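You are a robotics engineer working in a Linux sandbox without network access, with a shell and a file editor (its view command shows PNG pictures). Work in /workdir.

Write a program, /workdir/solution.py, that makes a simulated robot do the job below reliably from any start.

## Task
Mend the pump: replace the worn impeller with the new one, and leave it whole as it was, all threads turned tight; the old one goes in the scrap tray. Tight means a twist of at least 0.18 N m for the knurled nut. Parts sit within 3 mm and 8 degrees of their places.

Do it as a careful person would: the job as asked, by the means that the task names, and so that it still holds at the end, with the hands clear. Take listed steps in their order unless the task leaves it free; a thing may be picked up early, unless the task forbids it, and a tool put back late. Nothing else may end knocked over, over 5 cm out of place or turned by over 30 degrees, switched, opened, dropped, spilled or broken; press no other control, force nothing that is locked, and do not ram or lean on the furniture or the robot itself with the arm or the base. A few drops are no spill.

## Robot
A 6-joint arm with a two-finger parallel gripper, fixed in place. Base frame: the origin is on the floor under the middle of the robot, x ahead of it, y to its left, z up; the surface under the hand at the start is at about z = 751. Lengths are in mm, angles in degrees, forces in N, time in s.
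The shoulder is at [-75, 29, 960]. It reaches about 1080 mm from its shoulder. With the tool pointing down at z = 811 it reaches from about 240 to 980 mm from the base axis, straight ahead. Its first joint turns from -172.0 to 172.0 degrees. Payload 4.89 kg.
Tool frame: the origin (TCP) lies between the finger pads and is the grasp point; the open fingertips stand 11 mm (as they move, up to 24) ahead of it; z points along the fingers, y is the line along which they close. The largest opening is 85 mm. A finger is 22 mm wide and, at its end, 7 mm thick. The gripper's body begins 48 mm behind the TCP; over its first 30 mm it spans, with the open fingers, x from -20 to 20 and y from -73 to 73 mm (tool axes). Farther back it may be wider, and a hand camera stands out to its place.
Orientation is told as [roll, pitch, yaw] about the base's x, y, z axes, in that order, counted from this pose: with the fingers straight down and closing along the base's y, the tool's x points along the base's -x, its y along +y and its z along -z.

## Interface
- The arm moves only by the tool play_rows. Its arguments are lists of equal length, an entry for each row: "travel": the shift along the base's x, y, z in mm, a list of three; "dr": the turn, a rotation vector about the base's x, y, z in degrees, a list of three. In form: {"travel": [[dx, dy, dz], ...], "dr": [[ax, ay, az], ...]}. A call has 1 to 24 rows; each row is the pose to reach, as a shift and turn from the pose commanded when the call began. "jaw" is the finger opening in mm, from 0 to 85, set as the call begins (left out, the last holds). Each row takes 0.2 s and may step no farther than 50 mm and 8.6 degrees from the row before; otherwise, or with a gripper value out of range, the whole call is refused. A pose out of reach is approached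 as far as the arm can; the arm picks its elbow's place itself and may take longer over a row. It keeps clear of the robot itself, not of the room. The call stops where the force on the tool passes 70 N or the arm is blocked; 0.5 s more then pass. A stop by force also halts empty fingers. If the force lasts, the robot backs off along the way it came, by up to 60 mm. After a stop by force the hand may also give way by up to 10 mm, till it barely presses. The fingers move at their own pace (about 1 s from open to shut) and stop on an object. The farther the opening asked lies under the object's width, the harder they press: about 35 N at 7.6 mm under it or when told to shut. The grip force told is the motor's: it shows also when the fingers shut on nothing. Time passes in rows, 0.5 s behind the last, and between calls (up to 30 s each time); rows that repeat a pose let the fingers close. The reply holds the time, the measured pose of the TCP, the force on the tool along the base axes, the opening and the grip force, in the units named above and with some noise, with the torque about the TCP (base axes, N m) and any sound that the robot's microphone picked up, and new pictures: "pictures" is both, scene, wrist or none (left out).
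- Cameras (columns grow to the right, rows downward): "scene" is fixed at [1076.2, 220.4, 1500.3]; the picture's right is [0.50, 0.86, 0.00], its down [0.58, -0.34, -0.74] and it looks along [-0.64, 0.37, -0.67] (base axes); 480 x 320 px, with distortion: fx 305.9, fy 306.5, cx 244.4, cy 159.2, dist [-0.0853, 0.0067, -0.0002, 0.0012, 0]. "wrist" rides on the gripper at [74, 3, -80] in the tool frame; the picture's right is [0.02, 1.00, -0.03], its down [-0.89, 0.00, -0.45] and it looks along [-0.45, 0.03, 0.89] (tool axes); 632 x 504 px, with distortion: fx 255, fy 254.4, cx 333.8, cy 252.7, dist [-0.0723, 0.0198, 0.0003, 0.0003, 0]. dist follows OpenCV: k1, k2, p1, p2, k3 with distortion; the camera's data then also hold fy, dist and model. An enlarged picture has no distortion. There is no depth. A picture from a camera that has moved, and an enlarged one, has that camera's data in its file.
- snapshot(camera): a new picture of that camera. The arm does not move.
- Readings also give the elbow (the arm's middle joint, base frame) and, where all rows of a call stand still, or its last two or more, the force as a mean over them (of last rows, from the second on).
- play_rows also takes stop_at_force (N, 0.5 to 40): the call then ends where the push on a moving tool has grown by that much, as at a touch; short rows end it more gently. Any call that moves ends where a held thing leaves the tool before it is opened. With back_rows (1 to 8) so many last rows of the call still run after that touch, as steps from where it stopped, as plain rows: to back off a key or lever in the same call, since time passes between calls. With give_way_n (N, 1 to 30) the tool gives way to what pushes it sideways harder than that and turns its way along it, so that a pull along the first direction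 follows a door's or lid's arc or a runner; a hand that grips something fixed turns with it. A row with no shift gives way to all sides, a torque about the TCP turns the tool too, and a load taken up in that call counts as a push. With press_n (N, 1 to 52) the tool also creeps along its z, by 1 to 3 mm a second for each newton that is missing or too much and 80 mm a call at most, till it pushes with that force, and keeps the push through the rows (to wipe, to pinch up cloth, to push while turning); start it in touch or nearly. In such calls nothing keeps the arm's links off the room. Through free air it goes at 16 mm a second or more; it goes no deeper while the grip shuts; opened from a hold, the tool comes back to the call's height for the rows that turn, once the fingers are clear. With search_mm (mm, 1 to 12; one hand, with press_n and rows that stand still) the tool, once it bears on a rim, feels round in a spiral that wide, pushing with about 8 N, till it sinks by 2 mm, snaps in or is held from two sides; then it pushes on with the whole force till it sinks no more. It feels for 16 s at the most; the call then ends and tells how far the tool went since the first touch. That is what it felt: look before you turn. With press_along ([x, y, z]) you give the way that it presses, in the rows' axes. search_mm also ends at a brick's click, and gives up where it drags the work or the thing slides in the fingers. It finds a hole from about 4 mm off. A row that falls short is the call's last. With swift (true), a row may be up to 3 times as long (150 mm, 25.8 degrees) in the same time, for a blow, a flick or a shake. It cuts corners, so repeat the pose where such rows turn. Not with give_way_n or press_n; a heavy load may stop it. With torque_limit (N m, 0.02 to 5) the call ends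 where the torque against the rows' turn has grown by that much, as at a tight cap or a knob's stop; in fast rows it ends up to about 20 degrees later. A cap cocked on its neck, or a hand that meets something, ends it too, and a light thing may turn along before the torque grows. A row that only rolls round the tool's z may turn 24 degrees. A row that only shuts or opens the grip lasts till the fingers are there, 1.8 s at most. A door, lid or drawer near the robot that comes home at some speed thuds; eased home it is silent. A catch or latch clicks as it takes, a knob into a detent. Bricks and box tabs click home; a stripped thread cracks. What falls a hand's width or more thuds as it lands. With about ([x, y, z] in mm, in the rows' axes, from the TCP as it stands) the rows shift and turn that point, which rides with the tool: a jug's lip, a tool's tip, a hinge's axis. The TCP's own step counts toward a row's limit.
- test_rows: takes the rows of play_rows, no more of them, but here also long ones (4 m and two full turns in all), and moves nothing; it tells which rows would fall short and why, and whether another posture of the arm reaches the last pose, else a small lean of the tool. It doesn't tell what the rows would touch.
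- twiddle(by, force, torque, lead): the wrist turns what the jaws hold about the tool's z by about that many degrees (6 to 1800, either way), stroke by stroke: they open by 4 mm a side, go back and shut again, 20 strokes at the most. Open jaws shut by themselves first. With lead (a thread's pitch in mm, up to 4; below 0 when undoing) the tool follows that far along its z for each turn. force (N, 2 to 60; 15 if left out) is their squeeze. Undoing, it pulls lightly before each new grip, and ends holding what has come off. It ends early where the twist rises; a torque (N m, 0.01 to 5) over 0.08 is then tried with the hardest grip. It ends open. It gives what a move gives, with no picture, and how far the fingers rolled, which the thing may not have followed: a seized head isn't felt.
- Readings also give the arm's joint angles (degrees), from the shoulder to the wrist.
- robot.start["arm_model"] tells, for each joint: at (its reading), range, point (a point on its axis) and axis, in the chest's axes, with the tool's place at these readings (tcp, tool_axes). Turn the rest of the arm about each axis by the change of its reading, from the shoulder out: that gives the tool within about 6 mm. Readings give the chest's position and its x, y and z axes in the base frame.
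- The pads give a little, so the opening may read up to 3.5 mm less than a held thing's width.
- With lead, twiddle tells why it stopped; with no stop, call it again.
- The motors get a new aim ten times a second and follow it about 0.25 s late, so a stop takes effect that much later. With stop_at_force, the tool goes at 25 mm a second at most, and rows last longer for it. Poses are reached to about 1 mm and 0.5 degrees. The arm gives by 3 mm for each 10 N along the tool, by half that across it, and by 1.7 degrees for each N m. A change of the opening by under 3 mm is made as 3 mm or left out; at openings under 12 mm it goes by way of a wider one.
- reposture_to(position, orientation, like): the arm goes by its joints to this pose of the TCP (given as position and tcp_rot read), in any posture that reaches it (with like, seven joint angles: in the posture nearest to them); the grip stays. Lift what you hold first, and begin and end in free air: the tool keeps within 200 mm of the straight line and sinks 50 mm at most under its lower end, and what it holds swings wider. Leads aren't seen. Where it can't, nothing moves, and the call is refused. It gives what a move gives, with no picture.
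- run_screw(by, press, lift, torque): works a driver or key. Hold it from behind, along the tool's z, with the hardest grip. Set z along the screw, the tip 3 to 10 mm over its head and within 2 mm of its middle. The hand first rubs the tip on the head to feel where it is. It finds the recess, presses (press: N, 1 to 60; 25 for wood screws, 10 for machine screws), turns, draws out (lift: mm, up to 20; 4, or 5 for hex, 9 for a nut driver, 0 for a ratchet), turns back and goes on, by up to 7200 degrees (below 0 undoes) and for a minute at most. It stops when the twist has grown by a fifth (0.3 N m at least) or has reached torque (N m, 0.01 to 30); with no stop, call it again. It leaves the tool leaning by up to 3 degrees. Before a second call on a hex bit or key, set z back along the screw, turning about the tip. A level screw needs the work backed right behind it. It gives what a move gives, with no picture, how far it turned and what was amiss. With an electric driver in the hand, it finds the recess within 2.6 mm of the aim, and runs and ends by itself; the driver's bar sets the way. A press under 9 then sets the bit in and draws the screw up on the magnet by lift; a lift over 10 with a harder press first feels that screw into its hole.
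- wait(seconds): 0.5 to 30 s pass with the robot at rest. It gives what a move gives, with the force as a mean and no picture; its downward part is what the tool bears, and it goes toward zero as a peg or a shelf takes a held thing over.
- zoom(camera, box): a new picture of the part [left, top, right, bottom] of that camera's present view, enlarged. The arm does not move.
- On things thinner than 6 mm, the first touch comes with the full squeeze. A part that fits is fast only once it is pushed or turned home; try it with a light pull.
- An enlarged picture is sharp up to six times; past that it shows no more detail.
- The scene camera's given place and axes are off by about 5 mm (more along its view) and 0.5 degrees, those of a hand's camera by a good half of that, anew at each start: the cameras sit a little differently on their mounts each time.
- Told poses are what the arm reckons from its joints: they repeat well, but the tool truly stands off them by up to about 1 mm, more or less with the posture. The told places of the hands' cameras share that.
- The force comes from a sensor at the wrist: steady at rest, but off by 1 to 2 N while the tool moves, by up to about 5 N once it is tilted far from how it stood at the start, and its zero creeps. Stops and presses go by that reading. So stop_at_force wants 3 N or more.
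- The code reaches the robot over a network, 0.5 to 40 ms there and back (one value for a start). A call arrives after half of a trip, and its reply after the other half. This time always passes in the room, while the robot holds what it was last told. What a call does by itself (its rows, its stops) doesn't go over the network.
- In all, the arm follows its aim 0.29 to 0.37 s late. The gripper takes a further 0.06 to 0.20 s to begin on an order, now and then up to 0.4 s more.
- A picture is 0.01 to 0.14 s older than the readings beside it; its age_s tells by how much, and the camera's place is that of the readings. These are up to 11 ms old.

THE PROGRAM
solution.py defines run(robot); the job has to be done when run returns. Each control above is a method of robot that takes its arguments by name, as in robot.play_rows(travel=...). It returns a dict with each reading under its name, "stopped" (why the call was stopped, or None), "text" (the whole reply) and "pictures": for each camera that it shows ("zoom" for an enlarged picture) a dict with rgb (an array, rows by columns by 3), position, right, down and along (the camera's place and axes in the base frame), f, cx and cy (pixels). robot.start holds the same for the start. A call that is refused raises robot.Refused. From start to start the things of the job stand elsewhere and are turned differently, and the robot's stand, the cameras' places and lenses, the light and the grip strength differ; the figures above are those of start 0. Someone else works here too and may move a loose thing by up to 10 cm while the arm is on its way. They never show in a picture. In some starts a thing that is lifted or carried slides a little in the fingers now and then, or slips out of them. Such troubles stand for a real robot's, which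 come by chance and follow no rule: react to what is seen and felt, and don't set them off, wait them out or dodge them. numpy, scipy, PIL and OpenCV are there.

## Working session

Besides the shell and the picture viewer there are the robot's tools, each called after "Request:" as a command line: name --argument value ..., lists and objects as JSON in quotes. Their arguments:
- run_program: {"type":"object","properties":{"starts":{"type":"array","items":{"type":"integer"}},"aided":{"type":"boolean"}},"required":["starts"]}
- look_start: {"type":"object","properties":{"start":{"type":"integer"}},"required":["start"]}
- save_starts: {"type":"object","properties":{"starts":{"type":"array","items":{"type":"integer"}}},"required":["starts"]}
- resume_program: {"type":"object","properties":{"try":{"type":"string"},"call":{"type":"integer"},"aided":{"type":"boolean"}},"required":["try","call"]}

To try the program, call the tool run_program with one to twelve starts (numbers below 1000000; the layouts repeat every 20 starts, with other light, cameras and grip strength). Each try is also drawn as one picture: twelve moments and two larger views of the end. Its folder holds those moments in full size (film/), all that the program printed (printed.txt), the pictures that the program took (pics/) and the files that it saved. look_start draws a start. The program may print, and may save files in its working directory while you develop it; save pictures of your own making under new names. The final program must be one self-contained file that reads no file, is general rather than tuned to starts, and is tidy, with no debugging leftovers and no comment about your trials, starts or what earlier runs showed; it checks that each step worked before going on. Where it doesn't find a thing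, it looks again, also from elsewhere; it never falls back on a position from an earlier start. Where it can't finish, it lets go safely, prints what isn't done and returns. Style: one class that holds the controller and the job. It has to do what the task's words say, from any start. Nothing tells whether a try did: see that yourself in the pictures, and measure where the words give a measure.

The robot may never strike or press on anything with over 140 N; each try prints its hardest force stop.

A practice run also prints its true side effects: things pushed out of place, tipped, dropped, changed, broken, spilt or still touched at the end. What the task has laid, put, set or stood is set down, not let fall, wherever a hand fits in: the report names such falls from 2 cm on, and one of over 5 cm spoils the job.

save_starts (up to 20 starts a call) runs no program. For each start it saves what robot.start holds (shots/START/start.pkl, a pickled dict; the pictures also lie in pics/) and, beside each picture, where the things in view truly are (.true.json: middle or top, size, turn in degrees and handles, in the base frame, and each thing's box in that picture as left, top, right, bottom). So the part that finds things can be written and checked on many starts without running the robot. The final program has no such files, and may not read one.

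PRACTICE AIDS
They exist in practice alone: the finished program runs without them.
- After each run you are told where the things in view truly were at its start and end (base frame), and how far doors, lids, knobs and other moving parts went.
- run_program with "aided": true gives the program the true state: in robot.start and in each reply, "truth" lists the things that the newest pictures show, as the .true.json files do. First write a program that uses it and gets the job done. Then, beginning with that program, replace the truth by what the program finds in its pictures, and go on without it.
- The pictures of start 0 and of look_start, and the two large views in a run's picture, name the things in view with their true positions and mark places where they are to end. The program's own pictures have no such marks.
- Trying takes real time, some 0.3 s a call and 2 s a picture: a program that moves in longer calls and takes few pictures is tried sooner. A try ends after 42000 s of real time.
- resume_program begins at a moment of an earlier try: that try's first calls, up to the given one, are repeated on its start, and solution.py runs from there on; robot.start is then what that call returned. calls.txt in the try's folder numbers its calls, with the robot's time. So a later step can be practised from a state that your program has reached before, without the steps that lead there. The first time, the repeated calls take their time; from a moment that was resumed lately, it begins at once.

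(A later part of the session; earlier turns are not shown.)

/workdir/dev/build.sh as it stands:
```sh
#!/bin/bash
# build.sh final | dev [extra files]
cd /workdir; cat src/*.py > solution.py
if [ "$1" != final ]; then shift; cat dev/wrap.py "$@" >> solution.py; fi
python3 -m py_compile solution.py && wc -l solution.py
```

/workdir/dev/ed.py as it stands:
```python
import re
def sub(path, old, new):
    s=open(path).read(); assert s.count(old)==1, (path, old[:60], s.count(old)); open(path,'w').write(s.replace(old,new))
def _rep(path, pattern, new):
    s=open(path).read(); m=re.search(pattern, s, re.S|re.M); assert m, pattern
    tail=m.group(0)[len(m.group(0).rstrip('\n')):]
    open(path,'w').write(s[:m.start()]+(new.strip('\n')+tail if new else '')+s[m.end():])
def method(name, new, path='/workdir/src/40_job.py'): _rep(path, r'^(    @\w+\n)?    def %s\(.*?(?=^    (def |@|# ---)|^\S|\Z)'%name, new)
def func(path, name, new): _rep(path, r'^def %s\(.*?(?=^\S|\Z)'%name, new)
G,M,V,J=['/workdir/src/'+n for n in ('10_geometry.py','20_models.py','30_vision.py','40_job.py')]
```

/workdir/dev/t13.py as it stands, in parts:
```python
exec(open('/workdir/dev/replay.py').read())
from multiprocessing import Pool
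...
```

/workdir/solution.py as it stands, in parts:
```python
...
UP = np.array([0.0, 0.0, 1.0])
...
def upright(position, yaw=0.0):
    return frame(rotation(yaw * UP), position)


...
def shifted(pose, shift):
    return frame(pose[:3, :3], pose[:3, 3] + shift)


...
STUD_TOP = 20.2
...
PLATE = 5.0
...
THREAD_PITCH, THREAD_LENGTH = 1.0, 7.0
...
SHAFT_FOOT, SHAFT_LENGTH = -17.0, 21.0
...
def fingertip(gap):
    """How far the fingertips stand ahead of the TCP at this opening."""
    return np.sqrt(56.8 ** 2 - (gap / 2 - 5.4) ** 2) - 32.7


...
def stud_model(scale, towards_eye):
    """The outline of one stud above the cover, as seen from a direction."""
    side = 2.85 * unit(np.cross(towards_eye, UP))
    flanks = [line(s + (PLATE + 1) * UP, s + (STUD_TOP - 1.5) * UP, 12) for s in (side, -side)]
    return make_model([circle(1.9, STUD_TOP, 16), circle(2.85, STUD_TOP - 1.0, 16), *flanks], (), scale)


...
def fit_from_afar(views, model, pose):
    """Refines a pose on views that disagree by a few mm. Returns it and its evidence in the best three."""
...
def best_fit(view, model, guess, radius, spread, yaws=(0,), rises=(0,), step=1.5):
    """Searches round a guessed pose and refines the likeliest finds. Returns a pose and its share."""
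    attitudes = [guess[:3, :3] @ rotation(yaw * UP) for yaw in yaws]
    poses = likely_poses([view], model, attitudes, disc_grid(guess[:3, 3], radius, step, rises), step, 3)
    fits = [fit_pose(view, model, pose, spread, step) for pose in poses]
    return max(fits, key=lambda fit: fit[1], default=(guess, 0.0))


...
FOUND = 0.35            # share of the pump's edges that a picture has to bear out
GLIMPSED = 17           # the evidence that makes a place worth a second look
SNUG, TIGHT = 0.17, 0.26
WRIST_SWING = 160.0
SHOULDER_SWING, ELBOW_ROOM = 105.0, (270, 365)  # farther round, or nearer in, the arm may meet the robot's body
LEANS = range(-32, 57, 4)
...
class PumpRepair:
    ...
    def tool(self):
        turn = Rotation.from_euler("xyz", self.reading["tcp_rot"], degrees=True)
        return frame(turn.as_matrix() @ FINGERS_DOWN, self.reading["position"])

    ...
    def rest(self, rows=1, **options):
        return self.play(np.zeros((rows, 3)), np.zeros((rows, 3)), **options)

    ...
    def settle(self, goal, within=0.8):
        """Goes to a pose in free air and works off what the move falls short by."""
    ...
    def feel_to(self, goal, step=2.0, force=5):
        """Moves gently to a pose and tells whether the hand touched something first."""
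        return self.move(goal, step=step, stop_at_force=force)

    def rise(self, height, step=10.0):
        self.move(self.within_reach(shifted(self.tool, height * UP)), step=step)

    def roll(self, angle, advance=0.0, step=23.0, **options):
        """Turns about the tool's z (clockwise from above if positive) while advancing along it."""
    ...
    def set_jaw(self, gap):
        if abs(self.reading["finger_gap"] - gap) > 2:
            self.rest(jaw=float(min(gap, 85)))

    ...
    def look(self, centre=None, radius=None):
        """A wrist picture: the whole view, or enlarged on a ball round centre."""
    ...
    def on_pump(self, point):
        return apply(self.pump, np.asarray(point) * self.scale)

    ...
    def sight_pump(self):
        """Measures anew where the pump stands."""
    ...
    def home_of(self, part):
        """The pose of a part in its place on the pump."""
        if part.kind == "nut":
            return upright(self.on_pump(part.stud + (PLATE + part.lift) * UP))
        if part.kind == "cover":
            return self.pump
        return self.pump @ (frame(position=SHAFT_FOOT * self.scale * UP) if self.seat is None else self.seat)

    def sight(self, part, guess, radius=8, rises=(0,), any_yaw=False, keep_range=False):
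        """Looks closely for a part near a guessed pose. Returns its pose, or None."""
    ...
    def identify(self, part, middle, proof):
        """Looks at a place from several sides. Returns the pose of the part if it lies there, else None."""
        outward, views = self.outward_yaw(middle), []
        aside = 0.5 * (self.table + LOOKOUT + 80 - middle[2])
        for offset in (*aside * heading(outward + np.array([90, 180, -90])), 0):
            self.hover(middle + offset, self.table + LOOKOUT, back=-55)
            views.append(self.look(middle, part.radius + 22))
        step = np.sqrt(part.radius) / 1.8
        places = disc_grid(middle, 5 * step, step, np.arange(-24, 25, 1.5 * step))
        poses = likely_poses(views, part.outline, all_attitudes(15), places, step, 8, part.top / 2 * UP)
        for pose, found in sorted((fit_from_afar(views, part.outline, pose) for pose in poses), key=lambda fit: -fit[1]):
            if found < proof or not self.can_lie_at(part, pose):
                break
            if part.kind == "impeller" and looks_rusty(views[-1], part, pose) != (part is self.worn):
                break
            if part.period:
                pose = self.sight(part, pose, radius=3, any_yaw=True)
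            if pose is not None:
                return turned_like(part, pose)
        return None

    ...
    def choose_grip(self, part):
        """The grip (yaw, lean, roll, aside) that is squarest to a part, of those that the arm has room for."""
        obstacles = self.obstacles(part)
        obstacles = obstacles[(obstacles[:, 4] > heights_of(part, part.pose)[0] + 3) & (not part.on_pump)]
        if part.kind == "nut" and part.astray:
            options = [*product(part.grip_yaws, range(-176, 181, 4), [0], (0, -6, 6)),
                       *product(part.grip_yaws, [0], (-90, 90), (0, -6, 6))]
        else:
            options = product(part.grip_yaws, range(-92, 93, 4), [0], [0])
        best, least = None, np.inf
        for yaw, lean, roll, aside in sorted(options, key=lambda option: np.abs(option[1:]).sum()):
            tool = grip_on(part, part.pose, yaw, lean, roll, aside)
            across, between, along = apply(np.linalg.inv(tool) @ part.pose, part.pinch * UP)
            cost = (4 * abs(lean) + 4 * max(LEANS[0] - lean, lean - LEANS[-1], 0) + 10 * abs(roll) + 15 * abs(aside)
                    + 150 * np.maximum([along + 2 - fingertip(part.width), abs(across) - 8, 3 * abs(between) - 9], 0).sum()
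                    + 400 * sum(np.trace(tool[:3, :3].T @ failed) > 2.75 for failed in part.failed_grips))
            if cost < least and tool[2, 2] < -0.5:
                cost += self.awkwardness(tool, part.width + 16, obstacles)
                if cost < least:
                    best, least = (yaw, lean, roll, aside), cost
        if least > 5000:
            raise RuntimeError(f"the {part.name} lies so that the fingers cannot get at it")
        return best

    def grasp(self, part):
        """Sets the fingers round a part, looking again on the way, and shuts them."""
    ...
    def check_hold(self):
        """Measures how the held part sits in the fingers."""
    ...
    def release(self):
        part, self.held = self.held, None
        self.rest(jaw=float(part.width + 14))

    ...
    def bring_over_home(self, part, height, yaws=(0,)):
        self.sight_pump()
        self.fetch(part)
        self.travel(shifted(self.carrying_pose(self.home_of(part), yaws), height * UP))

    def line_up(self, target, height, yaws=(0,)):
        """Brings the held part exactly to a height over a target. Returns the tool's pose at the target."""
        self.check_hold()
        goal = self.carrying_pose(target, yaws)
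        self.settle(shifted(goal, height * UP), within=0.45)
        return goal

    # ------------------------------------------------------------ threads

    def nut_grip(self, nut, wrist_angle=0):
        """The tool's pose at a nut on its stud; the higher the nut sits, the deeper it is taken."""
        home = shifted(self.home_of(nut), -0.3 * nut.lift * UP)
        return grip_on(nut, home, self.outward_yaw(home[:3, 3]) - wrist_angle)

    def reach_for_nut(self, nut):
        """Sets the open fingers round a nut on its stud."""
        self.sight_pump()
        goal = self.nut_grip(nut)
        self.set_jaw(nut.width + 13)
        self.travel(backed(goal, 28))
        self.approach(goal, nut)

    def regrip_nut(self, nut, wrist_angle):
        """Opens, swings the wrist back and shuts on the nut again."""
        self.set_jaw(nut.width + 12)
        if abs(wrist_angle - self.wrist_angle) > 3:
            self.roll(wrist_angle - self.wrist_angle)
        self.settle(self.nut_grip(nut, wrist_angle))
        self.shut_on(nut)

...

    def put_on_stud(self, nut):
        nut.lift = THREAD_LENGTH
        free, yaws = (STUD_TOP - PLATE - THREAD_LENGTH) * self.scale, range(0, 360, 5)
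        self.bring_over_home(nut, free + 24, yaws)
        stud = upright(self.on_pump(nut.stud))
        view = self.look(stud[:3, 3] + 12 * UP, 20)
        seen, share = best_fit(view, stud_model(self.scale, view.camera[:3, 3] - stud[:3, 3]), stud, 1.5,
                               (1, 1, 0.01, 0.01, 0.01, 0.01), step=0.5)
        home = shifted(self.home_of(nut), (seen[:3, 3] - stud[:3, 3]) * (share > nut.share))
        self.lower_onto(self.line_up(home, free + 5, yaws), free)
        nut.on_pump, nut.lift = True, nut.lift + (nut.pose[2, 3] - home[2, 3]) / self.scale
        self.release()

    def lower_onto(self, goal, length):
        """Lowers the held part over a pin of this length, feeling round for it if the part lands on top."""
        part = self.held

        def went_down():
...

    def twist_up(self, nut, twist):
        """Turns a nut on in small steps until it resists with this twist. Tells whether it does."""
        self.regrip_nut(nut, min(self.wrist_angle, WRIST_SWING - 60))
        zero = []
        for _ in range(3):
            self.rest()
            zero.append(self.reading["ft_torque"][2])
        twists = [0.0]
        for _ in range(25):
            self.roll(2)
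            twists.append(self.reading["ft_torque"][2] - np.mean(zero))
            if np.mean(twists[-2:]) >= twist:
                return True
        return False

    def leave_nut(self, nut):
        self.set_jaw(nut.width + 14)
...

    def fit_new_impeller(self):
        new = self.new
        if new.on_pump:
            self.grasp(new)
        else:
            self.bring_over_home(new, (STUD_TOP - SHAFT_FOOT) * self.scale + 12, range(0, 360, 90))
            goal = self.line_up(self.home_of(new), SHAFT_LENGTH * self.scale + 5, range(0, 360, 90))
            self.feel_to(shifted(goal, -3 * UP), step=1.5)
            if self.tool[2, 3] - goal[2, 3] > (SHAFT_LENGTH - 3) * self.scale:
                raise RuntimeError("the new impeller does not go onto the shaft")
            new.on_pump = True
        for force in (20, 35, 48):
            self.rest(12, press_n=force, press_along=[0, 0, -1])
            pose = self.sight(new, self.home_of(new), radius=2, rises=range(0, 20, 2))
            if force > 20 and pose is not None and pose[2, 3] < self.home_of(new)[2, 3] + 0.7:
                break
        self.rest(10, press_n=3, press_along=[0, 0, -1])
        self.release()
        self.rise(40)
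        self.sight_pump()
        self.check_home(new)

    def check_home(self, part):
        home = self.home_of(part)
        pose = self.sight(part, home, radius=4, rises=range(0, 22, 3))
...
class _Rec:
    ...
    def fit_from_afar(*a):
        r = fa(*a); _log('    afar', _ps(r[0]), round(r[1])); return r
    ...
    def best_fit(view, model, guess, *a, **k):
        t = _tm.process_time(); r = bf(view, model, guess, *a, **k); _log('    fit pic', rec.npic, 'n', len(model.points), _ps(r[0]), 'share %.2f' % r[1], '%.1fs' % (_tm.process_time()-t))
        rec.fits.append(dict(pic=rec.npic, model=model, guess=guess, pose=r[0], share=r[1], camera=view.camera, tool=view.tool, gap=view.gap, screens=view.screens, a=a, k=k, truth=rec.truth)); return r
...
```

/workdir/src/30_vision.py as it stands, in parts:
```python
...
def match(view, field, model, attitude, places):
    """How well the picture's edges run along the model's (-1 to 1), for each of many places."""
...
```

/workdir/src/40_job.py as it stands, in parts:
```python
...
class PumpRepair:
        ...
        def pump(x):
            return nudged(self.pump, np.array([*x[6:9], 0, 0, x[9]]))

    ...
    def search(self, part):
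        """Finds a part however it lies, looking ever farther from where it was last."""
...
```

```bash
cd /workdir && cat > dev/margins.py <<'EOF'
import glob,re,sys
import numpy as np
np.set_printoptions(precision=1,suppress=True,linewidth=200)
def vec(s): return np.array([float(x) for x in re.split(r'[ ,]+',s.strip())])
homes={'cover':[], 'new impeller':[]}; lifts=[]; tw=[]
for f in sorted(sum([glob.glob('runs/%s_start*/log.txt'%r) for r in sys.argv[1:]],[])):
    L=open(f).read().split('\n'); pump=None; cur=None; scale=1
    for i,l in enumerate(L):
        m=re.match(r"< survey .*scale ([\d.]+)",l)
        if m: scale=float(m.group(1))
        m=re.match(r"< sight_pump \[([^\]]+)\] yaw (\S+)",l)
        if m: pump=vec(m.group(1)); pyaw=float(m.group(2))
        m=re.match(r"> check_home (.*)",l)
        if m: cur=m.group(1).strip()
        m=re.match(r"< sight (cover|new impeller) \[([^\]]+)\] yaw (\S+) tilt (\S+)",l)
        if m and cur:
            d=vec(m.group(2))-pump
            if cur!='cover': d[2]+=17*scale
            homes[cur].append([*d,np.linalg.norm(d),(float(m.group(3))-pyaw+60)%120-60 if cur=='cover' else 0,float(m.group(4))]); cur=None
for k,v in homes.items():
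    v=np.array(v); print(k,len(v),'min',v.min(0),'max',v.max(0),'sorted norm',np.sort(v[:,3])[-6:])
EOF
python3 dev/margins.py 019 021 022; n=$(grep -n "attempt screw on nut 1" runs/022_start122/log.txt | head -1 | cut -d: -f1); sed -n "$n,+160p" runs/022_start122/log.txt | grep -v "^>\|fit pic\|zoom pic" | cut -c1-200 | sed -n 18,110p
```

```text
cover 31 min [-0.7 -1.  -0.3  0.3 -0.4  0. ] max [0.6 0.7 0.5 1.  0.3 0.4] sorted norm [0.7 0.7 0.7 0.8 0.9 1. ]
new impeller 31 min [-0.1 -0.9 -0.5  0.6  0.   0. ] max [0.7 0.7 0.9 1.1 0.  0.2] sorted norm [1.  1.  1.1 1.1 1.1 1.1]
< sight first nut [436.67 645.91 919.65] yaw 4.9 tilt 0.5 
< check_hold in_hand [-0.17 -0.3  26.25] yaw -134.9 tilt 179.5
  c375 t 583.7 2 [ -0.7   0.2 -19.5] [-0.3  0.3  0.1]  -> [435.6, 646.3, 926.4] [-0.3, 0.5, 50.0] j -0.4 F [-0.2, 0.4, -0.5] Tz 0.01 gap 24.3 38.2 
  c376 t 586.8 16 [ -0.   -0.1 -23.3] [0.2 0.2 0.1] {'stop_at_force': 5} -> [435.6, 646.1, 912.7] [-0.2, 0.5, 49.9] j -0.4 F [0.2, 0.5, 0.6] Tz 0.0 gap 24.3 39.0 stopped in row 13: the force on the to
  c377 t 587.7 1 [0. 0. 0.] [0. 0. 0.]  -> [435.6, 646.1, 912.7] [-0.2, 0.5, 49.9] j -0.4 F [0.0, 0.3, 0.1] Tz 0.0 gap 24.3 39.3 
< sight first nut [435.26 645.8  887.29] yaw 4.8 tilt 0.4 
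< check_hold in_hand [ 0.23  0.16 25.41] yaw -134.9 tilt 179.8
  c379 t 589.0 1 [0. 0. 0.] [0. 0. 0.] {'jaw': 40.16318305119509} -> [435.7, 646.1, 912.7] [0.3, 0.6, 49.9] j -0.5 F [0.4, 0.4, 0.4] Tz -0.01 gap 40.3 0.1 
  c380 t 590.6 1 [0. 0. 0.] [0. 0. 0.] {'jaw': 38.16318305119509} -> [435.7, 646.1, 912.7] [0.3, 0.6, 49.9] j -0.5 F [0.5, 0.2, 0.4] Tz -0.01 gap 37.1 0.1 
  c381 t 592.7 7 [-0. -0. -0.] [  1.7   0.7 159.5]  -> [435.8, 646.1, 912.8] [-0.1, -0.8, -150.4] j -160.3 F [-0.1, 0.5, -0.2] Tz 0.0 gap 37.8 0.1 
  c382 t 593.6 1 [ 0.3 -0.3 -1.6] [ 0.3 -0.7 -0.2]  -> [436.2, 645.6, 910.8] [0.0, -0.1, -150.4] j -160.2 F [0.2, 0.7, -0.5] Tz 0.01 gap 37.1 0.0 
  c383 t 595.1 1 [0. 0. 0.] [0. 0. 0.] {'jaw': 0} -> [435.7, 646.0, 911.3] [-0.4, 0.3, -150.4] j -160.2 F [-0.5, 2.8, 0.1] Tz 0.0 gap 25.9 38.8 
  c384 t 600.9 14 [ 0.   0.  -0.9] [   0.4    2.8 -320. ] {'torque_limit': 0.1, 'press_n': 4} -> [435.8, 646.3, 910.0] [0.2, 0.3, -110.6] j 160.1 F [-0.3, 1.4, 4.7] Tz 0.01 gap 25.9 38.7 
  c385 t 602.6 1 [0. 0. 0.] [0. 0. 0.] {'jaw': 38.16318305119509} -> [435.9, 646.3, 910.1] [0.1, 0.2, -110.6] j 160.1 F [0.4, 0.7, -0.1] Tz -0.01 gap 37.8 0.1 
  c386 t 606.1 14 [ 0.  0. -0.] [ -0.9  -0.8 320.1]  -> [436.2, 645.9, 908.1] [-0.3, 0.2, -150.3] j -160.3 F [0.3, 0.4, -0.4] Tz 0.0 gap 37.8 0.0 
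  c387 t 607.0 1 [-0.1 -0.1  2.4] [-0.4  0.  -0.3]  -> [436.2, 645.9, 909.9] [0.4, 0.2, -150.8] j -159.6 F [0.6, 0.1, -0.3] Tz 0.01 gap 37.8 0.2 
  c388 t 608.5 1 [0. 0. 0.] [0. 0. 0.] {'jaw': 0} -> [436.2, 646.3, 911.1] [0.4, 0.2, -150.8] j -159.6 F [-0.3, 1.5, 0.0] Tz 0.0 gap 25.9 38.5 
  c389 t 612.0 14 [ 0.  -0.  -0.9] [   2.1   -1.4 -320. ] {'torque_limit': 0.1} -> [436.0, 646.1, 910.0] [0.2, 0.0, -111.0] j 160.6 F [1.4, 3.8, -0.1] Tz 0.02 gap 25.9 39.5 
  c390 t 613.3 1 [0. 0. 0.] [0. 0. 0.] {'jaw': 38.16318305119509} -> [435.5, 645.4, 909.8] [0.2, 0.0, -110.6] j 160.1 F [0.0, 0.7, -0.1] Tz 0.01 gap 38.4 0.0 
  c391 t 616.8 14 [ 0. -0. -0.] [ -1.    0.4 320.1]  -> [435.6, 645.4, 909.3] [0.2, 0.0, -150.6] j -159.9 F [0.0, 0.3, -0.3] Tz -0.01 gap 38.4 0.1 
  c392 t 618.3 1 [0. 0. 0.] [0. 0. 0.] {'jaw': 0} -> [435.6, 645.6, 909.5] [0.1, 0.1, -150.5] j -160.0 F [-0.4, 1.3, 0.0] Tz 0.01 gap 25.3 38.9 
  c393 t 621.8 14 [ 0.  -0.  -0.9] [   0.8   -0.2 -320. ] {'torque_limit': 0.1} -> [435.8, 645.8, 908.2] [0.0, -0.2, -110.6] j 160.1 F [0.5, 0.1, -0.1] Tz -0.01 gap 24.3 39.0 
  c394 t 623.1 1 [0. 0. 0.] [0. 0. 0.] {'jaw': 38.16318305119509} -> [435.9, 645.7, 909.0] [0.0, -0.2, -110.7] j 160.2 F [0.3, 0.2, -0.1] Tz -0.02 gap 38.1 0.3 
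  c395 t 626.6 14 [-0. -0. -0.] [  0.4   1.  320.2]  -> [435.9, 645.6, 908.5] [0.4, -0.1, -150.6] j -159.8 F [-0.1, 0.7, -0.2] Tz 0.01 gap 38.1 0.1 
  c396 t 628.3 1 [0. 0. 0.] [0. 0. 0.] {'jaw': 0} -> [435.8, 645.8, 908.5] [0.4, -0.1, -150.6] j -159.8 F [-0.5, 0.9, -0.1] Tz 0.0 gap 24.0 39.2 
  c397 t 632.2 14 [ 0.  -0.  -0.9] [   0.6   -2.2 -320. ] {'torque_limit': 0.1} -> [435.7, 645.8, 907.7] [0.0, -0.2, -110.6] j 160.1 F [-0.1, -0.9, 0.1] Tz 0.02 gap 24.0 38.3 
  c398 t 633.3 1 [0. 0. 0.] [0. 0. 0.] {'jaw': 38.16318305119509} -> [435.7, 645.8, 907.7] [0.0, -0.2, -110.6] j 160.1 F [0.4, -0.4, 0.2] Tz -0.01 gap 38.1 0.1 
  c399 t 636.8 14 [-0. -0. -0.] [  0.4   1.  320.1]  -> [435.7, 645.8, 907.5] [0.4, -0.1, -150.4] j -160.0 F [0.5, 0.3, -0.6] Tz 0.0 gap 38.1 0.0 
  c400 t 638.2 1 [0. 0. 0.] [0. 0. 0.] {'jaw': 0} -> [435.6, 645.9, 907.4] [0.4, -0.1, -150.3] j -160.1 F [0.0, 0.6, -0.3] Tz -0.01 gap 24.0 38.9 
  c401 t 642.1 14 [ 0.  -0.  -0.9] [   0.6   -2.2 -320. ] {'torque_limit': 0.1} -> [435.7, 646.0, 906.6] [0.0, -0.4, -110.1] j 159.6 F [0.6, -0.3, -0.3] Tz 0.01 gap 24.0 38.7 
  c402 t 643.5 1 [0. 0. 0.] [0. 0. 0.] {'jaw': 38.16318305119509} -> [435.7, 646.0, 906.6] [0.0, -0.4, -110.1] j 159.7 F [-0.2, 0.2, -0.2] Tz -0.02 gap 38.1 0.0 
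  c403 t 647.0 14 [-0. -0. -0.] [  0.8   2.1 319.7]  -> [435.8, 646.0, 906.7] [0.5, -0.5, -150.6] j -159.8 F [0.5, 0.1, -0.2] Tz -0.02 gap 38.1 0.1 
  c404 t 647.8 1 [ 0.3 -0.2  1.3] [ 0.7 -0.2  0. ]  -> [436.6, 645.4, 908.4] [0.0, 0.2, -150.6] j -160.0 F [0.4, -0.2, -0.4] Tz -0.02 gap 38.1 0.1 
  c405 t 649.3 1 [0. 0. 0.] [0. 0. 0.] {'jaw': 0} -> [436.1, 645.9, 908.5] [-0.1, 0.1, -150.5] j -160.0 F [-1.0, 1.7, 0.0] Tz -0.01 gap 24.3 38.7 
  c406 t 653.6 14 [ 0.   0.  -0.9] [   0.2    0.8 -320. ] {'torque_limit': 0.1} -> [436.1, 646.2, 907.7] [0.0, 0.0, -110.7] j 160.1 F [-0.9, 5.1, 0.2] Tz 0.02 gap 24.3 39.0 
  c407 t 655.2 1 [0. 0. 0.] [0. 0. 0.] {'jaw': 38.16318305119509} -> [436.1, 646.2, 907.6] [0.1, 0.0, -110.9] j 160.4 F [0.3, 0.7, 0.1] Tz 0.0 gap 38.4 0.1 
  c408 t 658.7 14 [ 0. -0. -0.] [ -0.5   0.2 320.4]  -> [436.3, 645.3, 907.2] [0.0, 0.0, -150.4] j -160.2 F [0.0, 0.4, -0.1] Tz 0.0 gap 38.4 0.1 
  c409 t 660.1 1 [0. 0. 0.] [0. 0. 0.] {'jaw': 0} -> [435.9, 645.6, 907.3] [-0.1, 0.0, -150.3] j -160.2 F [-1.5, 1.9, 0.8] Tz 0.0 gap 24.3 38.5 
  c410 t 664.5 14 [-0.   0.  -0.9] [  -0.3    0.5 -320. ] {'torque_limit': 0.1} -> [436.0, 645.5, 906.6] [-0.1, 0.1, -110.1] j 159.5 F [0.4, -0.3, -0.3] Tz 0.02 gap 24.3 39.1 
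  c411 t 665.8 1 [0. 0. 0.] [0. 0. 0.] {'jaw': 38.16318305119509} -> [436.0, 645.5, 906.6] [-0.1, 0.1, -110.1] j 159.5 F [0.5, -0.3, -0.4] Tz 0.0 gap 38.4 0.2 
  c412 t 669.2 14 [-0.  0. -0.] [  0.3  -0.7 319.5]  -> [436.0, 645.5, 906.3] [0.1, 0.1, -150.6] j -159.9 F [-0.2, 0.5, -0.3] Tz 0.0 gap 38.4 0.0 
  c413 t 670.6 1 [0. 0. 0.] [0. 0. 0.] {'jaw': 0} -> [435.9, 645.6, 906.1] [0.0, 0.0, -150.5] j -160.0 F [-0.2, 0.7, -0.6] Tz 0.01 gap 24.0 38.7 
  c414 t 672.0 4 [ 0.   0.  -0.3] [  0.    0.  -91.3] {'torque_limit': 0.1} -> [435.9, 646.0, 905.8] [0.1, 0.1, 118.0] j -68.5 F [-0.1, 0.7, 0.0] Tz 0.04 gap 24.0 38.7 
  c415 t 677.4 24 [-0.  -0.  -0.5] [  -0.1   -0.4 -166.2] {'torque_limit': 0.1} -> [436.2, 645.7, 905.4] [0.0, 0.2, -36.4] j 85.8 F [0.0, 0.1, -0.7] Tz -0.16 gap 24.0 38.5 stopped in row 24: the torqu
  c416 t 678.7 1 [0. 0. 0.] [0. 0. 0.] {'jaw': 38.16318305119509} -> [436.2, 645.7, 905.4] [0.0, 0.2, -35.8] j 85.2 F [0.1, 0.3, 0.1] Tz 0.01 gap 38.4 0.1 
  c417 t 680.2 1 [0. 0. 0.] [0. 0. 0.] {'jaw': 0} -> [436.2, 645.7, 905.4] [-0.1, 0.2, -35.8] j 85.2 F [0.1, 0.3, 0.0] Tz 0.01 gap 24.3 38.6 
  c418 t 681.1 1 [0. 0. 0.] [0. 0. 0.]  -> [436.2, 645.7, 905.4] [0.0, 0.2, -35.8] j 85.1 F [0.0, 0.1, -0.3] Tz 0.01 gap 24.3 38.7 
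  c419 t 682.0 1 [0. 0. 0.] [0. 0. 0.]  -> [436.2, 645.7, 905.4] [-0.1, 0.2, -35.8] j 85.1 F [0.1, 0.4, -0.2] Tz 0.01 gap 24.3 38.5 
  c420 t 682.9 1 [0. 0. 0.] [0. 0. 0.]  -> [436.2, 645.7, 905.4] [-0.1, 0.2, -35.8] j 85.1 F [-0.1, 0.4, 0.0] Tz 0.02 gap 24.3 38.3 
  c421 t 683.8 1 [-0.  0. -0.] [-0.  0. -2.]  -> [436.2, 645.7, 905.4] [-0.1, 0.2, -37.4] j 86.8 F [0.1, 0.4, 0.4] Tz 0.18 gap 24.3 38.6 
  c422 t 684.7 1 [-0.  0. -0.] [-0.  0. -2.]  -> [436.2, 645.7, 905.4] [-0.1, 0.2, -39.6] j 89.0 F [0.2, 0.3, 0.1] Tz 0.22 gap 24.3 38.3 
< twist_up True
  c423 t 686.0 1 [0. 0. 0.] [0. 0. 0.] {'jaw': 40.16318305119509} -> [436.2, 645.7, 905.4] [-0.1, 0.2, -39.9] j 89.2 F [0.4, 0.8, -0.1] Tz -0.01 gap 40.3 0.2 
  c424 t 687.3 3 [ 0.  0. 25.] [0. 0. 0.]  -> [436.1, 645.7, 930.4] [-0.1, 0.2, -39.9] j 89.2 F [0.4, 0.3, -0.2] Tz -0.02 gap 40.3 0.1 
  c425 t 690.6 13 [ 44.6 -33.2  33.2] [ 0.1 -0.2 85. ]  -> [481.1, 612.7, 964.0] [-0.1, -0.2, 45.0] j 0.1 F [0.1, 0.0, -0.7] Tz -0.01 gap 40.3 0.0 
  c426 t 691.5 1 [0. 0. 0.] [0. 0. 0.]  -> [480.7, 612.7, 963.8] [-0.2, -0.2, 44.9] j 0.2 F [-0.2, 0.3, -0.4] Tz -0.01 gap 40.3 0.0 
< sight_pump [456.23 587.33 874.54] yaw 18.7 tilt 0.0 lifts [0. 7. 7.]
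< choose_grip (45, 0, 0, 0)
  c428 t 694.8 12 [ 118.  -189.5 -147.6] [  0.    0.3 -15.3]  -> [599.2, 423.3, 815.8] [0.0, 0.2, 29.8] j -3.0 F [-0.2, 0.5, -0.4] Tz 0.01 gap 40.3 0.0 
  c429 t 695.7 1 [0. 0. 0.] [0. 0. 0.]  -> [599.1, 423.3, 815.9] [0.0, 0.1, 29.8] j -3.0 F [-0.2, 0.5, -0.1] Tz 0.01 gap 40.3 0.1 
< sight second nut [598.08 423.06 755.65] yaw -15.4 tilt 0.5 
  c431 t 696.9 2 [ -1.   -0.2 -16.2] [ 0.  -0.1 -0.2]  -> [598.2, 422.7, 799.9] [0.0, 0.1, 29.8] j -3.0 F [0.4, 0.2, 0.2] Tz 0.0 gap 40.3 0.1 
  c432 t 698.6 5 [ -0.1   0.4 -18.1] [ 0.  -0.1 -0.2] {'stop_at_force': 5} -> [597.3, 423.2, 781.9] [0.0, 0.1, 29.3] j -2.4 F [0.3, 0.2, 0.3] Tz 0.01 gap 40.3 0.0 
  c433 t 700.1 1 [0. 0. 0.] [0. 0. 0.] {'jaw': 0} -> [597.8, 422.8, 781.8] [0.2, -0.1, 29.3] j -2.5 F [0.6, 0.3, 0.7] Tz 0.0 gap 24.3 38.9 
  c434 t 702.2 7 [ 0.  -0.1 30. ] [0. 0. 0.] {'stop_at_force': 12} -> [597.6, 422.9, 811.2] [0.3, -0.1, 29.3] j -2.5 F [0.1, 0.3, -1.5] Tz -0.02 gap 24.3 38.4 
  c435 t 703.1 1 [0. 0. 0.] [0. 0. 0.]  -> [597.6, 422.9, 811.6] [0.3, -0.1, 29.3] j -2.5 F [0.2, 0.4, -1.0] Tz -0.01 gap 24.3 38.4 
< sight second nut [598.54 423.62 784.68] yaw -15.4 tilt 0.5 
< check_hold in_hand [-1.12  0.03 26.92] yaw -135.3 tilt 179.2
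  c437 t 706.9 15 [-182.4  117.3  134.5] [ 0.3  0.4 15.4]  -> [415.3, 540.4, 946.2] [0.9, 0.3, 44.8] j -0.4 F [0.4, 0.7, -0.3] Tz -0.02 gap 24.3 38.6 
  c438 t 707.8 1 [0. 0. 0.] [0. 0. 0.]  -> [415.3, 540.5, 946.2] [0.9, 0.3, 44.8] j -0.4 F [0.1, 0.4, -0.4] Tz -0.02 gap 24.3 38.9 
< sight second nut [415.52 540.96 919.78] yaw 0.1 tilt 0.6 
< check_hold in_hand [-0.61 -0.24 26.41] yaw -135.3 tilt 179.1
  c441 t 709.0 2 [ -0.8   1.1 -19.6] [ 0.4 -0.5 -0.1]  -> [414.6, 541.3, 926.5] [0.6, -0.3, 44.8] j -0.2 F [0.4, 0.8, -0.4] Tz -0.01 gap 24.3 38.5 
  c442 t 711.7 16 [ -0.1   0.3 -23.3] [ 0.2  0.1 -0.1] {'stop_at_force': 5} -> [414.3, 541.0, 914.0] [0.6, -0.3, 44.8] j -0.2 F [-0.1, 0.5, -0.3] Tz -0.03 gap 24.3 39.4 stopped in row 11: the force on
  c443 t 712.6 1 [0. 0. 0.] [0. 0. 0.]  -> [414.3, 541.0, 914.0] [0.6, -0.3, 44.8] j -0.1 F [-1.4, -2.7, 0.5] Tz -0.03 gap 24.3 38.8 
< sight second nut [414.33 541.81 887.14] yaw 0.1 tilt 0.1 
< check_hold in_hand [-0.45  0.27 26.87] yaw -135.3 tilt 179.2
  c445 t 714.0 1 [0. 0. 0.] [0. 0. 0.] {'jaw': 40.16318305119509} -> [414.7, 542.2, 913.9] [0.8, -0.6, 44.7] j -0.1 F [1.0, 0.6, -0.6] Tz 0.0 gap 40.3 0.1 
  c446 t 715.6 1 [0. 0. 0.] [0. 0. 0.] {'jaw': 38.16318305119509} -> [414.7, 542.2, 913.9] [0.8, -0.6, 44.7] j -0.1 F [0.6, 0.7, -0.6] Tz 0.0 gap 37.8 0.2 
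  c447 t 717.7 7 [-0.  0. -0.] [  0.4  -2.8 159.9]  -> [414.6, 541.9, 914.0] [-0.8, 0.5, -155.5] j -159.8 F [0.2, 0.4, -0.1] Tz -0.02 gap 37.8 0.0 
  c448 t 718.6 1 [ 1.1 -0.6 -2.9] [-0.9  0.1  0.2]  -> [415.4, 541.7, 911.0] [-0.2, -0.3, -155.1] j -160.2 F [0.0, 0.2, 0.1] Tz -0.03 gap 37.8 0.0 
  c449 t 719.9 1 [0. 0. 0.] [0. 0. 0.] {'jaw': 0} -> [415.0, 541.8, 911.0] [-0.3, -0.3, -155.0] j -160.3 F [-2.0, 1.7, -0.1] Tz -0.03 gap 25.9 38.5 
  c450 t 726.5 14 [-0.   0.  -0.9] [  -2.2    0.8 -320. ] {'torque_limit': 0.1, 'press_n': 4} -> [414.9, 541.5, 910.2] [-0.2, 0.4, -115.2] j 159.9 F [-3.1, 1.0, 4.3] Tz 0.02 gap 25.9 38.9 
  c451 t 728.0 1 [0. 0. 0.] [0. 0. 0.] {'jaw': 38.16318305119509} -> [414.9, 541.5, 910.2] [-0.2, 0.4, -115.3] j 160.0 F [0.0, 0.4, 0.0] Tz 0.0 gap 37.8 0.1 
  c452 t 731.5 14 [-0.  0. -0.] [  0.1  -2.5 320. ]  -> [416.0, 541.0, 908.2] [-0.8, 0.0, -155.2] j -160.3 F [0.2, 0.4, -0.2] Tz -0.01 gap 37.8 0.0 
```

```bash
cd /workdir && cat > dev/nutstat.py <<'EOF'
import glob,re,sys
import numpy as np
np.set_printoptions(precision=2,suppress=True,linewidth=200)
def vec(s): return np.array([float(x) for x in re.split(r'[ ,]+',s.strip())])
R=[];T=[]
for f in sorted(sum([glob.glob('runs/%s_start*/log.txt'%r) for r in sys.argv[1:]],[])):
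    L=open(f).read().split('\n'); on=False; tight=False
    for i,l in enumerate(L):
        m=re.match(r"< survey .*scale ([\d.]+)",l)
        if m: scale=float(m.group(1))
        m=re.match(r"< sight_pump \[([^\]]+)\] yaw (\S+)",l)
        if m: pump=vec(m.group(1))
        m=re.match(r"< sight \w+ nut \[([^\]]+)\]",l)
        if m: nz=vec(m.group(1))[2]
        if l.startswith('> run_down'): on=True; turns=0; lift0=(nz-pump[2])/scale-5; tz=[]; stopz=[]
        if l.startswith('> attempt tighten'): tight=True; tz=[]
        m=re.search(r" j (\S+) F .* Tz (\S+) gap",l)
        if m:
            j=float(m.group(1))
            if on and 'torque_limit' in l:
                turns+=(j-pj)/360
                if 'stopped' in l: stopz.append(float(m.group(2)))
            if re.search(r"\] \[[^\]]* -2\. ?\]  ->",l): tz.append(float(m.group(2)))
            pj=j
        if l.startswith('< twist_up True'):
            if on: R.append([scale,lift0,turns,lift0-turns,len(stopz),len(tz),tz[-1]]); on=False
            elif tight: T.append([len(tz),np.mean(tz[-2:]),tz[-1]]); tight=False
        if l.startswith('< twist_up False'): print(f,'twist_up False',on,tight)
R=np.array(R);T=np.array(T)
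print(len(R),'scale lift0 turns left stops steps last');print(np.percentile(R,[0,5,50,95,100],axis=0))
print(len(T));print(np.percentile(T,[0,5,50,95,100],axis=0))
EOF
python3 dev/nutstat.py 019 021 022
```

```text
runs/021_start76/log.txt twist_up False True False
93 scale lift0 turns left stops steps last
[[ 0.98  1.86  4.93 -5.21  1.    1.    0.14]
 [ 0.99  4.87  4.99 -0.49  1.    2.    0.17]
 [ 1.06  5.94  5.97  0.1   1.    2.    0.21]
 [ 1.13  7.48  7.14  0.7   1.    8.4   0.26]
 [ 1.13  7.72  7.17  0.89  2.   28.    0.3 ]]
93
[[ 2.    0.2   0.2 ]
 [ 2.    0.25  0.25]
 [ 4.    0.31  0.33]
 [12.4   0.39  0.42]
 [18.    0.45  0.47]]
```

```bash
cd /workdir && cat > dev/tightstat.py <<'EOF'
import glob,re,sys
import numpy as np
np.set_printoptions(precision=2,suppress=True,linewidth=200)
rows=[]
for f in sorted(sum([glob.glob('runs/%s_start*/log.txt'%r) for r in sys.argv[1:]],[])):
    L=open(f).read().split('\n'); tight=False; free=[]
    for i,l in enumerate(L):
        if l.startswith('> attempt tighten'): tight=True; tz=[]; zero=[]; shut=False; free=[]
        m=re.search(r" j (\S+) F \[(.*)\] Tz (\S+) gap (\S+) (\S+)",l)
        if m and tight:
            t=float(m.group(3))
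            if "'jaw': 0" in l: shut=True; continue
            if re.search(r"\] \[[^\]]* -2\. ?\]  ->",l): tz.append(t)
            elif shut: zero.append(t)
            else: free.append(t)
        if l.startswith('< twist_up True') and tight:
            rows.append((max(np.convolve(tz,[.5,.5],'valid'))-np.mean(free),f[5:-8],np.mean(free),np.std(free),np.mean(zero),np.array(tz))); tight=False
rows.sort(key=lambda r:r[0])
for r in rows[:12]+rows[-3:]: print('%.3f %s free %.3f sd %.3f zero %.3f'%r[:5],r[5])
print(np.percentile([r[2] for r in rows],[0,5,50,95,100]),np.percentile([r[4]-r[2] for r in rows],[0,5,50,95,100]))
EOF
python3 dev/tightstat.py 019 021 022
```

```text
0.233 019_start105 free -0.008 sd 0.004 zero -0.063 [-0.07  0.21  0.24]
0.235 019_start103 free 0.005 sd 0.005 zero -0.020 [ 0.07 -0.01 -0.02 -0.08  0.17  0.23  0.25]
0.240 021_start76 free -0.010 sd 0.009 zero -0.033 [-0.05 -0.15 -0.03  0.17  0.21  0.25]
0.242 019_start104 free 0.008 sd 0.007 zero -0.013 [-0.04 -0.08  0.11  0.23  0.27]
0.245 022_start114 free 0.010 sd 0.013 zero -0.043 [0.06 0.24 0.27]
0.246 022_start114 free 0.014 sd 0.009 zero -0.010 [ 0.09  0.05 -0.04  0.08  0.19  0.21  0.25  0.27]
0.250 022_start116 free 0.015 sd 0.011 zero 0.003 [ 0.13  0.1   0.09  0.02 -0.01 -0.05  0.03  0.18  0.2   0.23  0.3 ]
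0.252 019_start111 free -0.002 sd 0.004 zero -0.010 [ 0.1   0.05  0.01 -0.03 -0.12 -0.05  0.14  0.2   0.25  0.25]
0.257 019_start108 free -0.007 sd 0.015 zero -0.067 [-0.07  0.23  0.27]
0.258 019_start104 free 0.012 sd 0.007 zero -0.023 [-0.1   0.1   0.2   0.27  0.27]
0.260 022_start119 free -0.060 sd 0.010 zero -0.090 [ 0.12  0.1   0.05  0.02 -0.04 -0.11  0.04  0.2   0.2 ]
0.261 022_start119 free -0.046 sd 0.010 zero -0.047 [ 0.09  0.05  0.04 -0.02 -0.1  -0.01  0.16  0.21  0.22]
0.420 022_start115 free 0.015 sd 0.005 zero 0.160 [0.29 0.35 0.39 0.4  0.47]
0.422 019_start110 free 0.008 sd 0.007 zero 0.137 [0.34 0.33 0.41 0.45]
0.440 022_start115 free 0.010 sd 0.007 zero 0.177 [0.28 0.32 0.37 0.44 0.46]
[-0.06 -0.02  0.01  0.03  0.06] [-0.06 -0.04  0.02  0.1   0.17]
```

```bash
cd /workdir && cat > dev/movestat.py <<'EOF'
import glob,re,sys
import numpy as np
np.set_printoptions(precision=2,suppress=True,linewidth=200)
def vec(s): return np.array([float(x) for x in re.split(r'[ ,]+',s.strip())])
n=0; studs=[]
for f in sorted(glob.glob('runs/*_start*/log.txt')):
    s=open(f).read(); n+=1
    P=np.array([vec(m) for m in re.findall(r"< sight_pump \[([^\]]+)\]",s)])
    T=np.array([vec(m) for m in re.findall(r"< find_tray \(array\(\[([^\]]+)\]",s)])
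    dp=np.linalg.norm(np.diff(P,axis=0),axis=1).max() if len(P)>1 else 0
    dt=np.linalg.norm(np.diff(T,axis=0),axis=1).max() if len(T)>1 else 0
    moved=re.findall(r"! grasp the (.*) is no longer",s)
    if dp>3 or dt>12 or moved: print(f[5:-8],'pump %.0f tray %.0f'%(dp,dt),moved)
    if f[5:8]>='017': studs+=[(float(x),f[5:-8]) for x in re.findall(r"n 56 .* share (\S+)",s)]
print(n, len(studs), sorted(studs)[:12])
EOF
python3 dev/movestat.py; awk 'length>120 {print FILENAME": "FNR": "length}' src/*.py; python3 -m pyflakes --version 2>&1 | head -1
```

```text
012_start33 pump 1 tray 0 ['cover']
012_start34 pump 1 tray 0 ['second nut']
017_start41 pump 0 tray 0 ['second nut', 'second nut']
017_start43 pump 1 tray 1 ['third nut']
017_start52 pump 1 tray 0 ['second nut']
018_start43 pump 1 tray 0 ['first nut', 'second nut']
018_start49 pump 1 tray 1 ['cover']
019_start102 pump 1 tray 1 ['new impeller']
019_start104 pump 1 tray 4 ['cover']
019_start105 pump 1 tray 1 ['second nut']
019_start107 pump 1 tray 0 ['cover']
019_start110 pump 5 tray 0 []
021_start73 pump 1 tray 0 ['cover']
022_start114 pump 0 tray 3 ['third nut']
022_start118 pump 1 tray 4 ['new impeller']
90 106 [(0.7, '021_start64'), (0.72, '018_start49'), (0.72, '019_start107'), (0.72, '022_start120'), (0.73, '018_start49'), (0.74, '019_start101'), (0.74, '019_start103'), (0.74, '021_start75'), (0.74, '022_start120'), (0.75, '018_start49'), (0.75, '018_start56'), (0.75, '019_start107')]
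src/40_job.py: 440: 121
src/40_job.py: 550: 123
python3.13: No module named pyflakes
```

```bash
cd /workdir && cp -r src dev/src_v4 && cat > /tmp/e.py <<'EOF'
import sys; sys.path.insert(0,'/workdir/dev')
from ed import *
sub(J,"SNUG, TIGHT = 0.17, 0.26\nWRIST_SWING = 160.0\n","SNUG, TIGHT = 0.17, 0.28\nWRIST_SWING = 160.0\n")
method('twist_up','''
    def twist_up(self, nut, twist):
        """Turns a nut on in small steps until it resists with this twist. Tells whether it does."""
        self.set_jaw(nut.width + 12)
        zero, twists = [], [0.0]
        for _ in range(3):
            self.rest()
            zero.append(self.reading["ft_torque"][2])
        self.regrip_nut(nut, min(self.wrist_angle, WRIST_SWING - 60))
        for _ in range(28):
            self.roll(2)
            twists.append(self.reading["ft_torque"][2] - np.mean(zero))
            if np.mean(twists[-2:]) >= twist:
                return True
        return False
''')
method('put_on_stud','''
    def put_on_stud(self, nut):
        """Sets a nut over the plain tip of its stud, down to the start of the thread."""
        nut.lift = THREAD_LENGTH
        plain, yaws = (STUD_TOP - PLATE - THREAD_LENGTH) * self.scale, range(0, 360, 5)
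        self.bring_over_home(nut, plain + 24, yaws)
        stud = self.on_pump(nut.stud)
        view = self.look(stud + 12 * UP, 20)
        seen, share = best_fit(view, stud_model(self.scale, view.camera[:3, 3] - stud), upright(stud), 1.5,
                               (1, 1, 0.01, 0.01, 0.01, 0.01), step=0.5)
        if share < FOUND:
            raise RuntimeError(f"the {nut.name}'s stud is not where it was seen")
        home = shifted(self.home_of(nut), seen[:3, 3] - stud)
        self.lower_onto(self.line_up(home, plain + 5, yaws), plain)
        nut.on_pump, nut.lift = True, nut.lift + (nut.pose[2, 3] - home[2, 3]) / self.scale
        self.release()
''')
method('lower_onto','')
sub(J,'''        self.settle(shifted(goal, height * UP), within=0.45)
        return goal
''','''        self.settle(shifted(goal, height * UP), within=0.45)
        return goal

    def touch_down(self, goal):
        if not self.feel_to(shifted(goal, -10 * UP), step=1.5):
            raise RuntimeError(f"the {self.held.name} met nothing at its place")

    def press_down(self, force, **options):
        self.rest(12, press_n=force, press_along=[0, 0, -1], **options)

    def lower_onto(self, goal, length):
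        """Lowers the held part over a pin of this length, feeling round for it if the part lands on top."""
        part = self.held

        def went_down():
            self.check_hold()
            return part.pose[2, 3] < self.home_of(part)[2, 3] + length / 2

        self.touch_down(goal)
        if not went_down():
            self.press_down(8, search_mm=3)
            if not went_down():
                raise RuntimeError(f"the {part.name} does not go down into its place")
''')
method('fit_new_impeller','''
    def fit_new_impeller(self):
        new, yaws = self.new, range(0, 360, 90)
        if new.on_pump:
            self.grasp(new)
        else:
            self.bring_over_home(new, (STUD_TOP - SHAFT_FOOT) * self.scale + 12, yaws)
            goal = self.line_up(self.home_of(new), SHAFT_LENGTH * self.scale + 5, yaws)
            self.touch_down(goal)
            self.press_down(20)
            if self.tool[2, 3] - goal[2, 3] > (SHAFT_LENGTH - 3) * self.scale:
                raise RuntimeError("the new impeller does not go onto the shaft")
            new.on_pump = True
        for force in (35, 48):
            self.press_down(force)
            pose = self.sight(new, self.home_of(new), radius=2, rises=range(0, 20, 2))
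            if pose is not None and pose[2, 3] < self.home_of(new)[2, 3] + 0.7:
                break
        self.press_down(3)
        self.release()
        self.rise(40)
        self.sight_pump()
        self.check_home(new)
''')
sub(J,'''        for pose, found in sorted((fit_from_afar(views, part.outline, pose) for pose in poses), key=lambda fit: -fit[1]):
''','''        fits = [fit_from_afar(views, part.outline, pose) for pose in poses]
        for pose, found in sorted(fits, key=lambda fit: -fit[1]):
''')
sub(J,'''            cost = (4 * abs(lean) + 4 * max(LEANS[0] - lean, lean - LEANS[-1], 0) + 10 * abs(roll) + 15 * abs(aside)
                    + 150 * np.maximum([along + 2 - fingertip(part.width), abs(across) - 8, 3 * abs(between) - 9], 0).sum()
                    + 400 * sum(np.trace(tool[:3, :3].T @ failed) > 2.75 for failed in part.failed_grips))
''','''            off_pads = np.maximum([along + 2 - fingertip(part.width), abs(across) - 8, 3 * abs(between) - 9], 0).sum()
            failures = sum(np.trace(tool[:3, :3].T @ failed) > 2.75 for failed in part.failed_grips)
            cost = (4 * abs(lean) + 4 * max(LEANS[0] - lean, lean - LEANS[-1], 0) + 10 * abs(roll) + 15 * abs(aside)
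                    + 150 * off_pads + 400 * failures)
''')
EOF
python3 /tmp/e.py && dev/build.sh final && awk 'length>120 {print FILENAME": "FNR": "length}' solution.py; cat > dev/unused.py <<'EOF'
import ast,re,collections
s=open('/workdir/solution.py').read(); t=ast.parse(s)
names=collections.Counter()
for n in ast.walk(t):
    if isinstance(n,ast.Name) and isinstance(n.ctx,ast.Load): names[n.id]+=1
    if isinstance(n,ast.Attribute) and isinstance(n.ctx,ast.Load): names[n.attr]+=1
for n in ast.walk(t):
    if isinstance(n,(ast.FunctionDef,ast.ClassDef)) and not names[n.name]: print('unused def',n.name)
    if isinstance(n,ast.FunctionDef):
        loads={m.id for m in ast.walk(n) if isinstance(m,ast.Name) and isinstance(m.ctx,ast.Load)}
        stores={m.id for m in ast.walk(n) if isinstance(m,ast.Name) and isinstance(m.ctx,ast.Store)}|{a.arg for a in n.args.args}
        if stores-loads-{'_','self'}: print('unused local',n.name,stores-loads-{'_','self'})
top={n.name for n in t.body if isinstance(n,ast.FunctionDef)}
for n in t.body:
    if isinstance(n,ast.Assign):
        for m in ast.walk(n):
            if isinstance(m,ast.Name) and isinstance(m.ctx,ast.Store) and not names[m.id]: print('unused const',m.id)
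for n in ast.walk(t):
    if isinstance(n,ast.FunctionDef):
        stores={m.id for m in ast.walk(n) if isinstance(m,ast.Name) and isinstance(m.ctx,ast.Store)}|{a.arg for a in n.args.args}
        if stores&top: print('shadows',n.name,stores&top)
        if not ast.get_docstring(n) and n.end_lineno-n.lineno>6: print('no doc',n.name,n.end_lineno-n.lineno)
EOF
python3 dev/unused.py
```

```text
1708 solution.py
unused def __init__
shadows frame {'rotation'}
no doc impeller_model 10
no doc __init__ 10
no doc measure_arm 8
no doc zoom_box 13
shadows survey {'above'}
shadows sight_pump {'above'}
no doc refit_pump 7
no doc pull_worn_impeller 13
no doc scrap_worn_impeller 9
no doc fit_new_impeller 21
no doc check_home 9
no doc refit_cover 7
no doc screw_on 10
no doc attempt 14
no doc run 7
```

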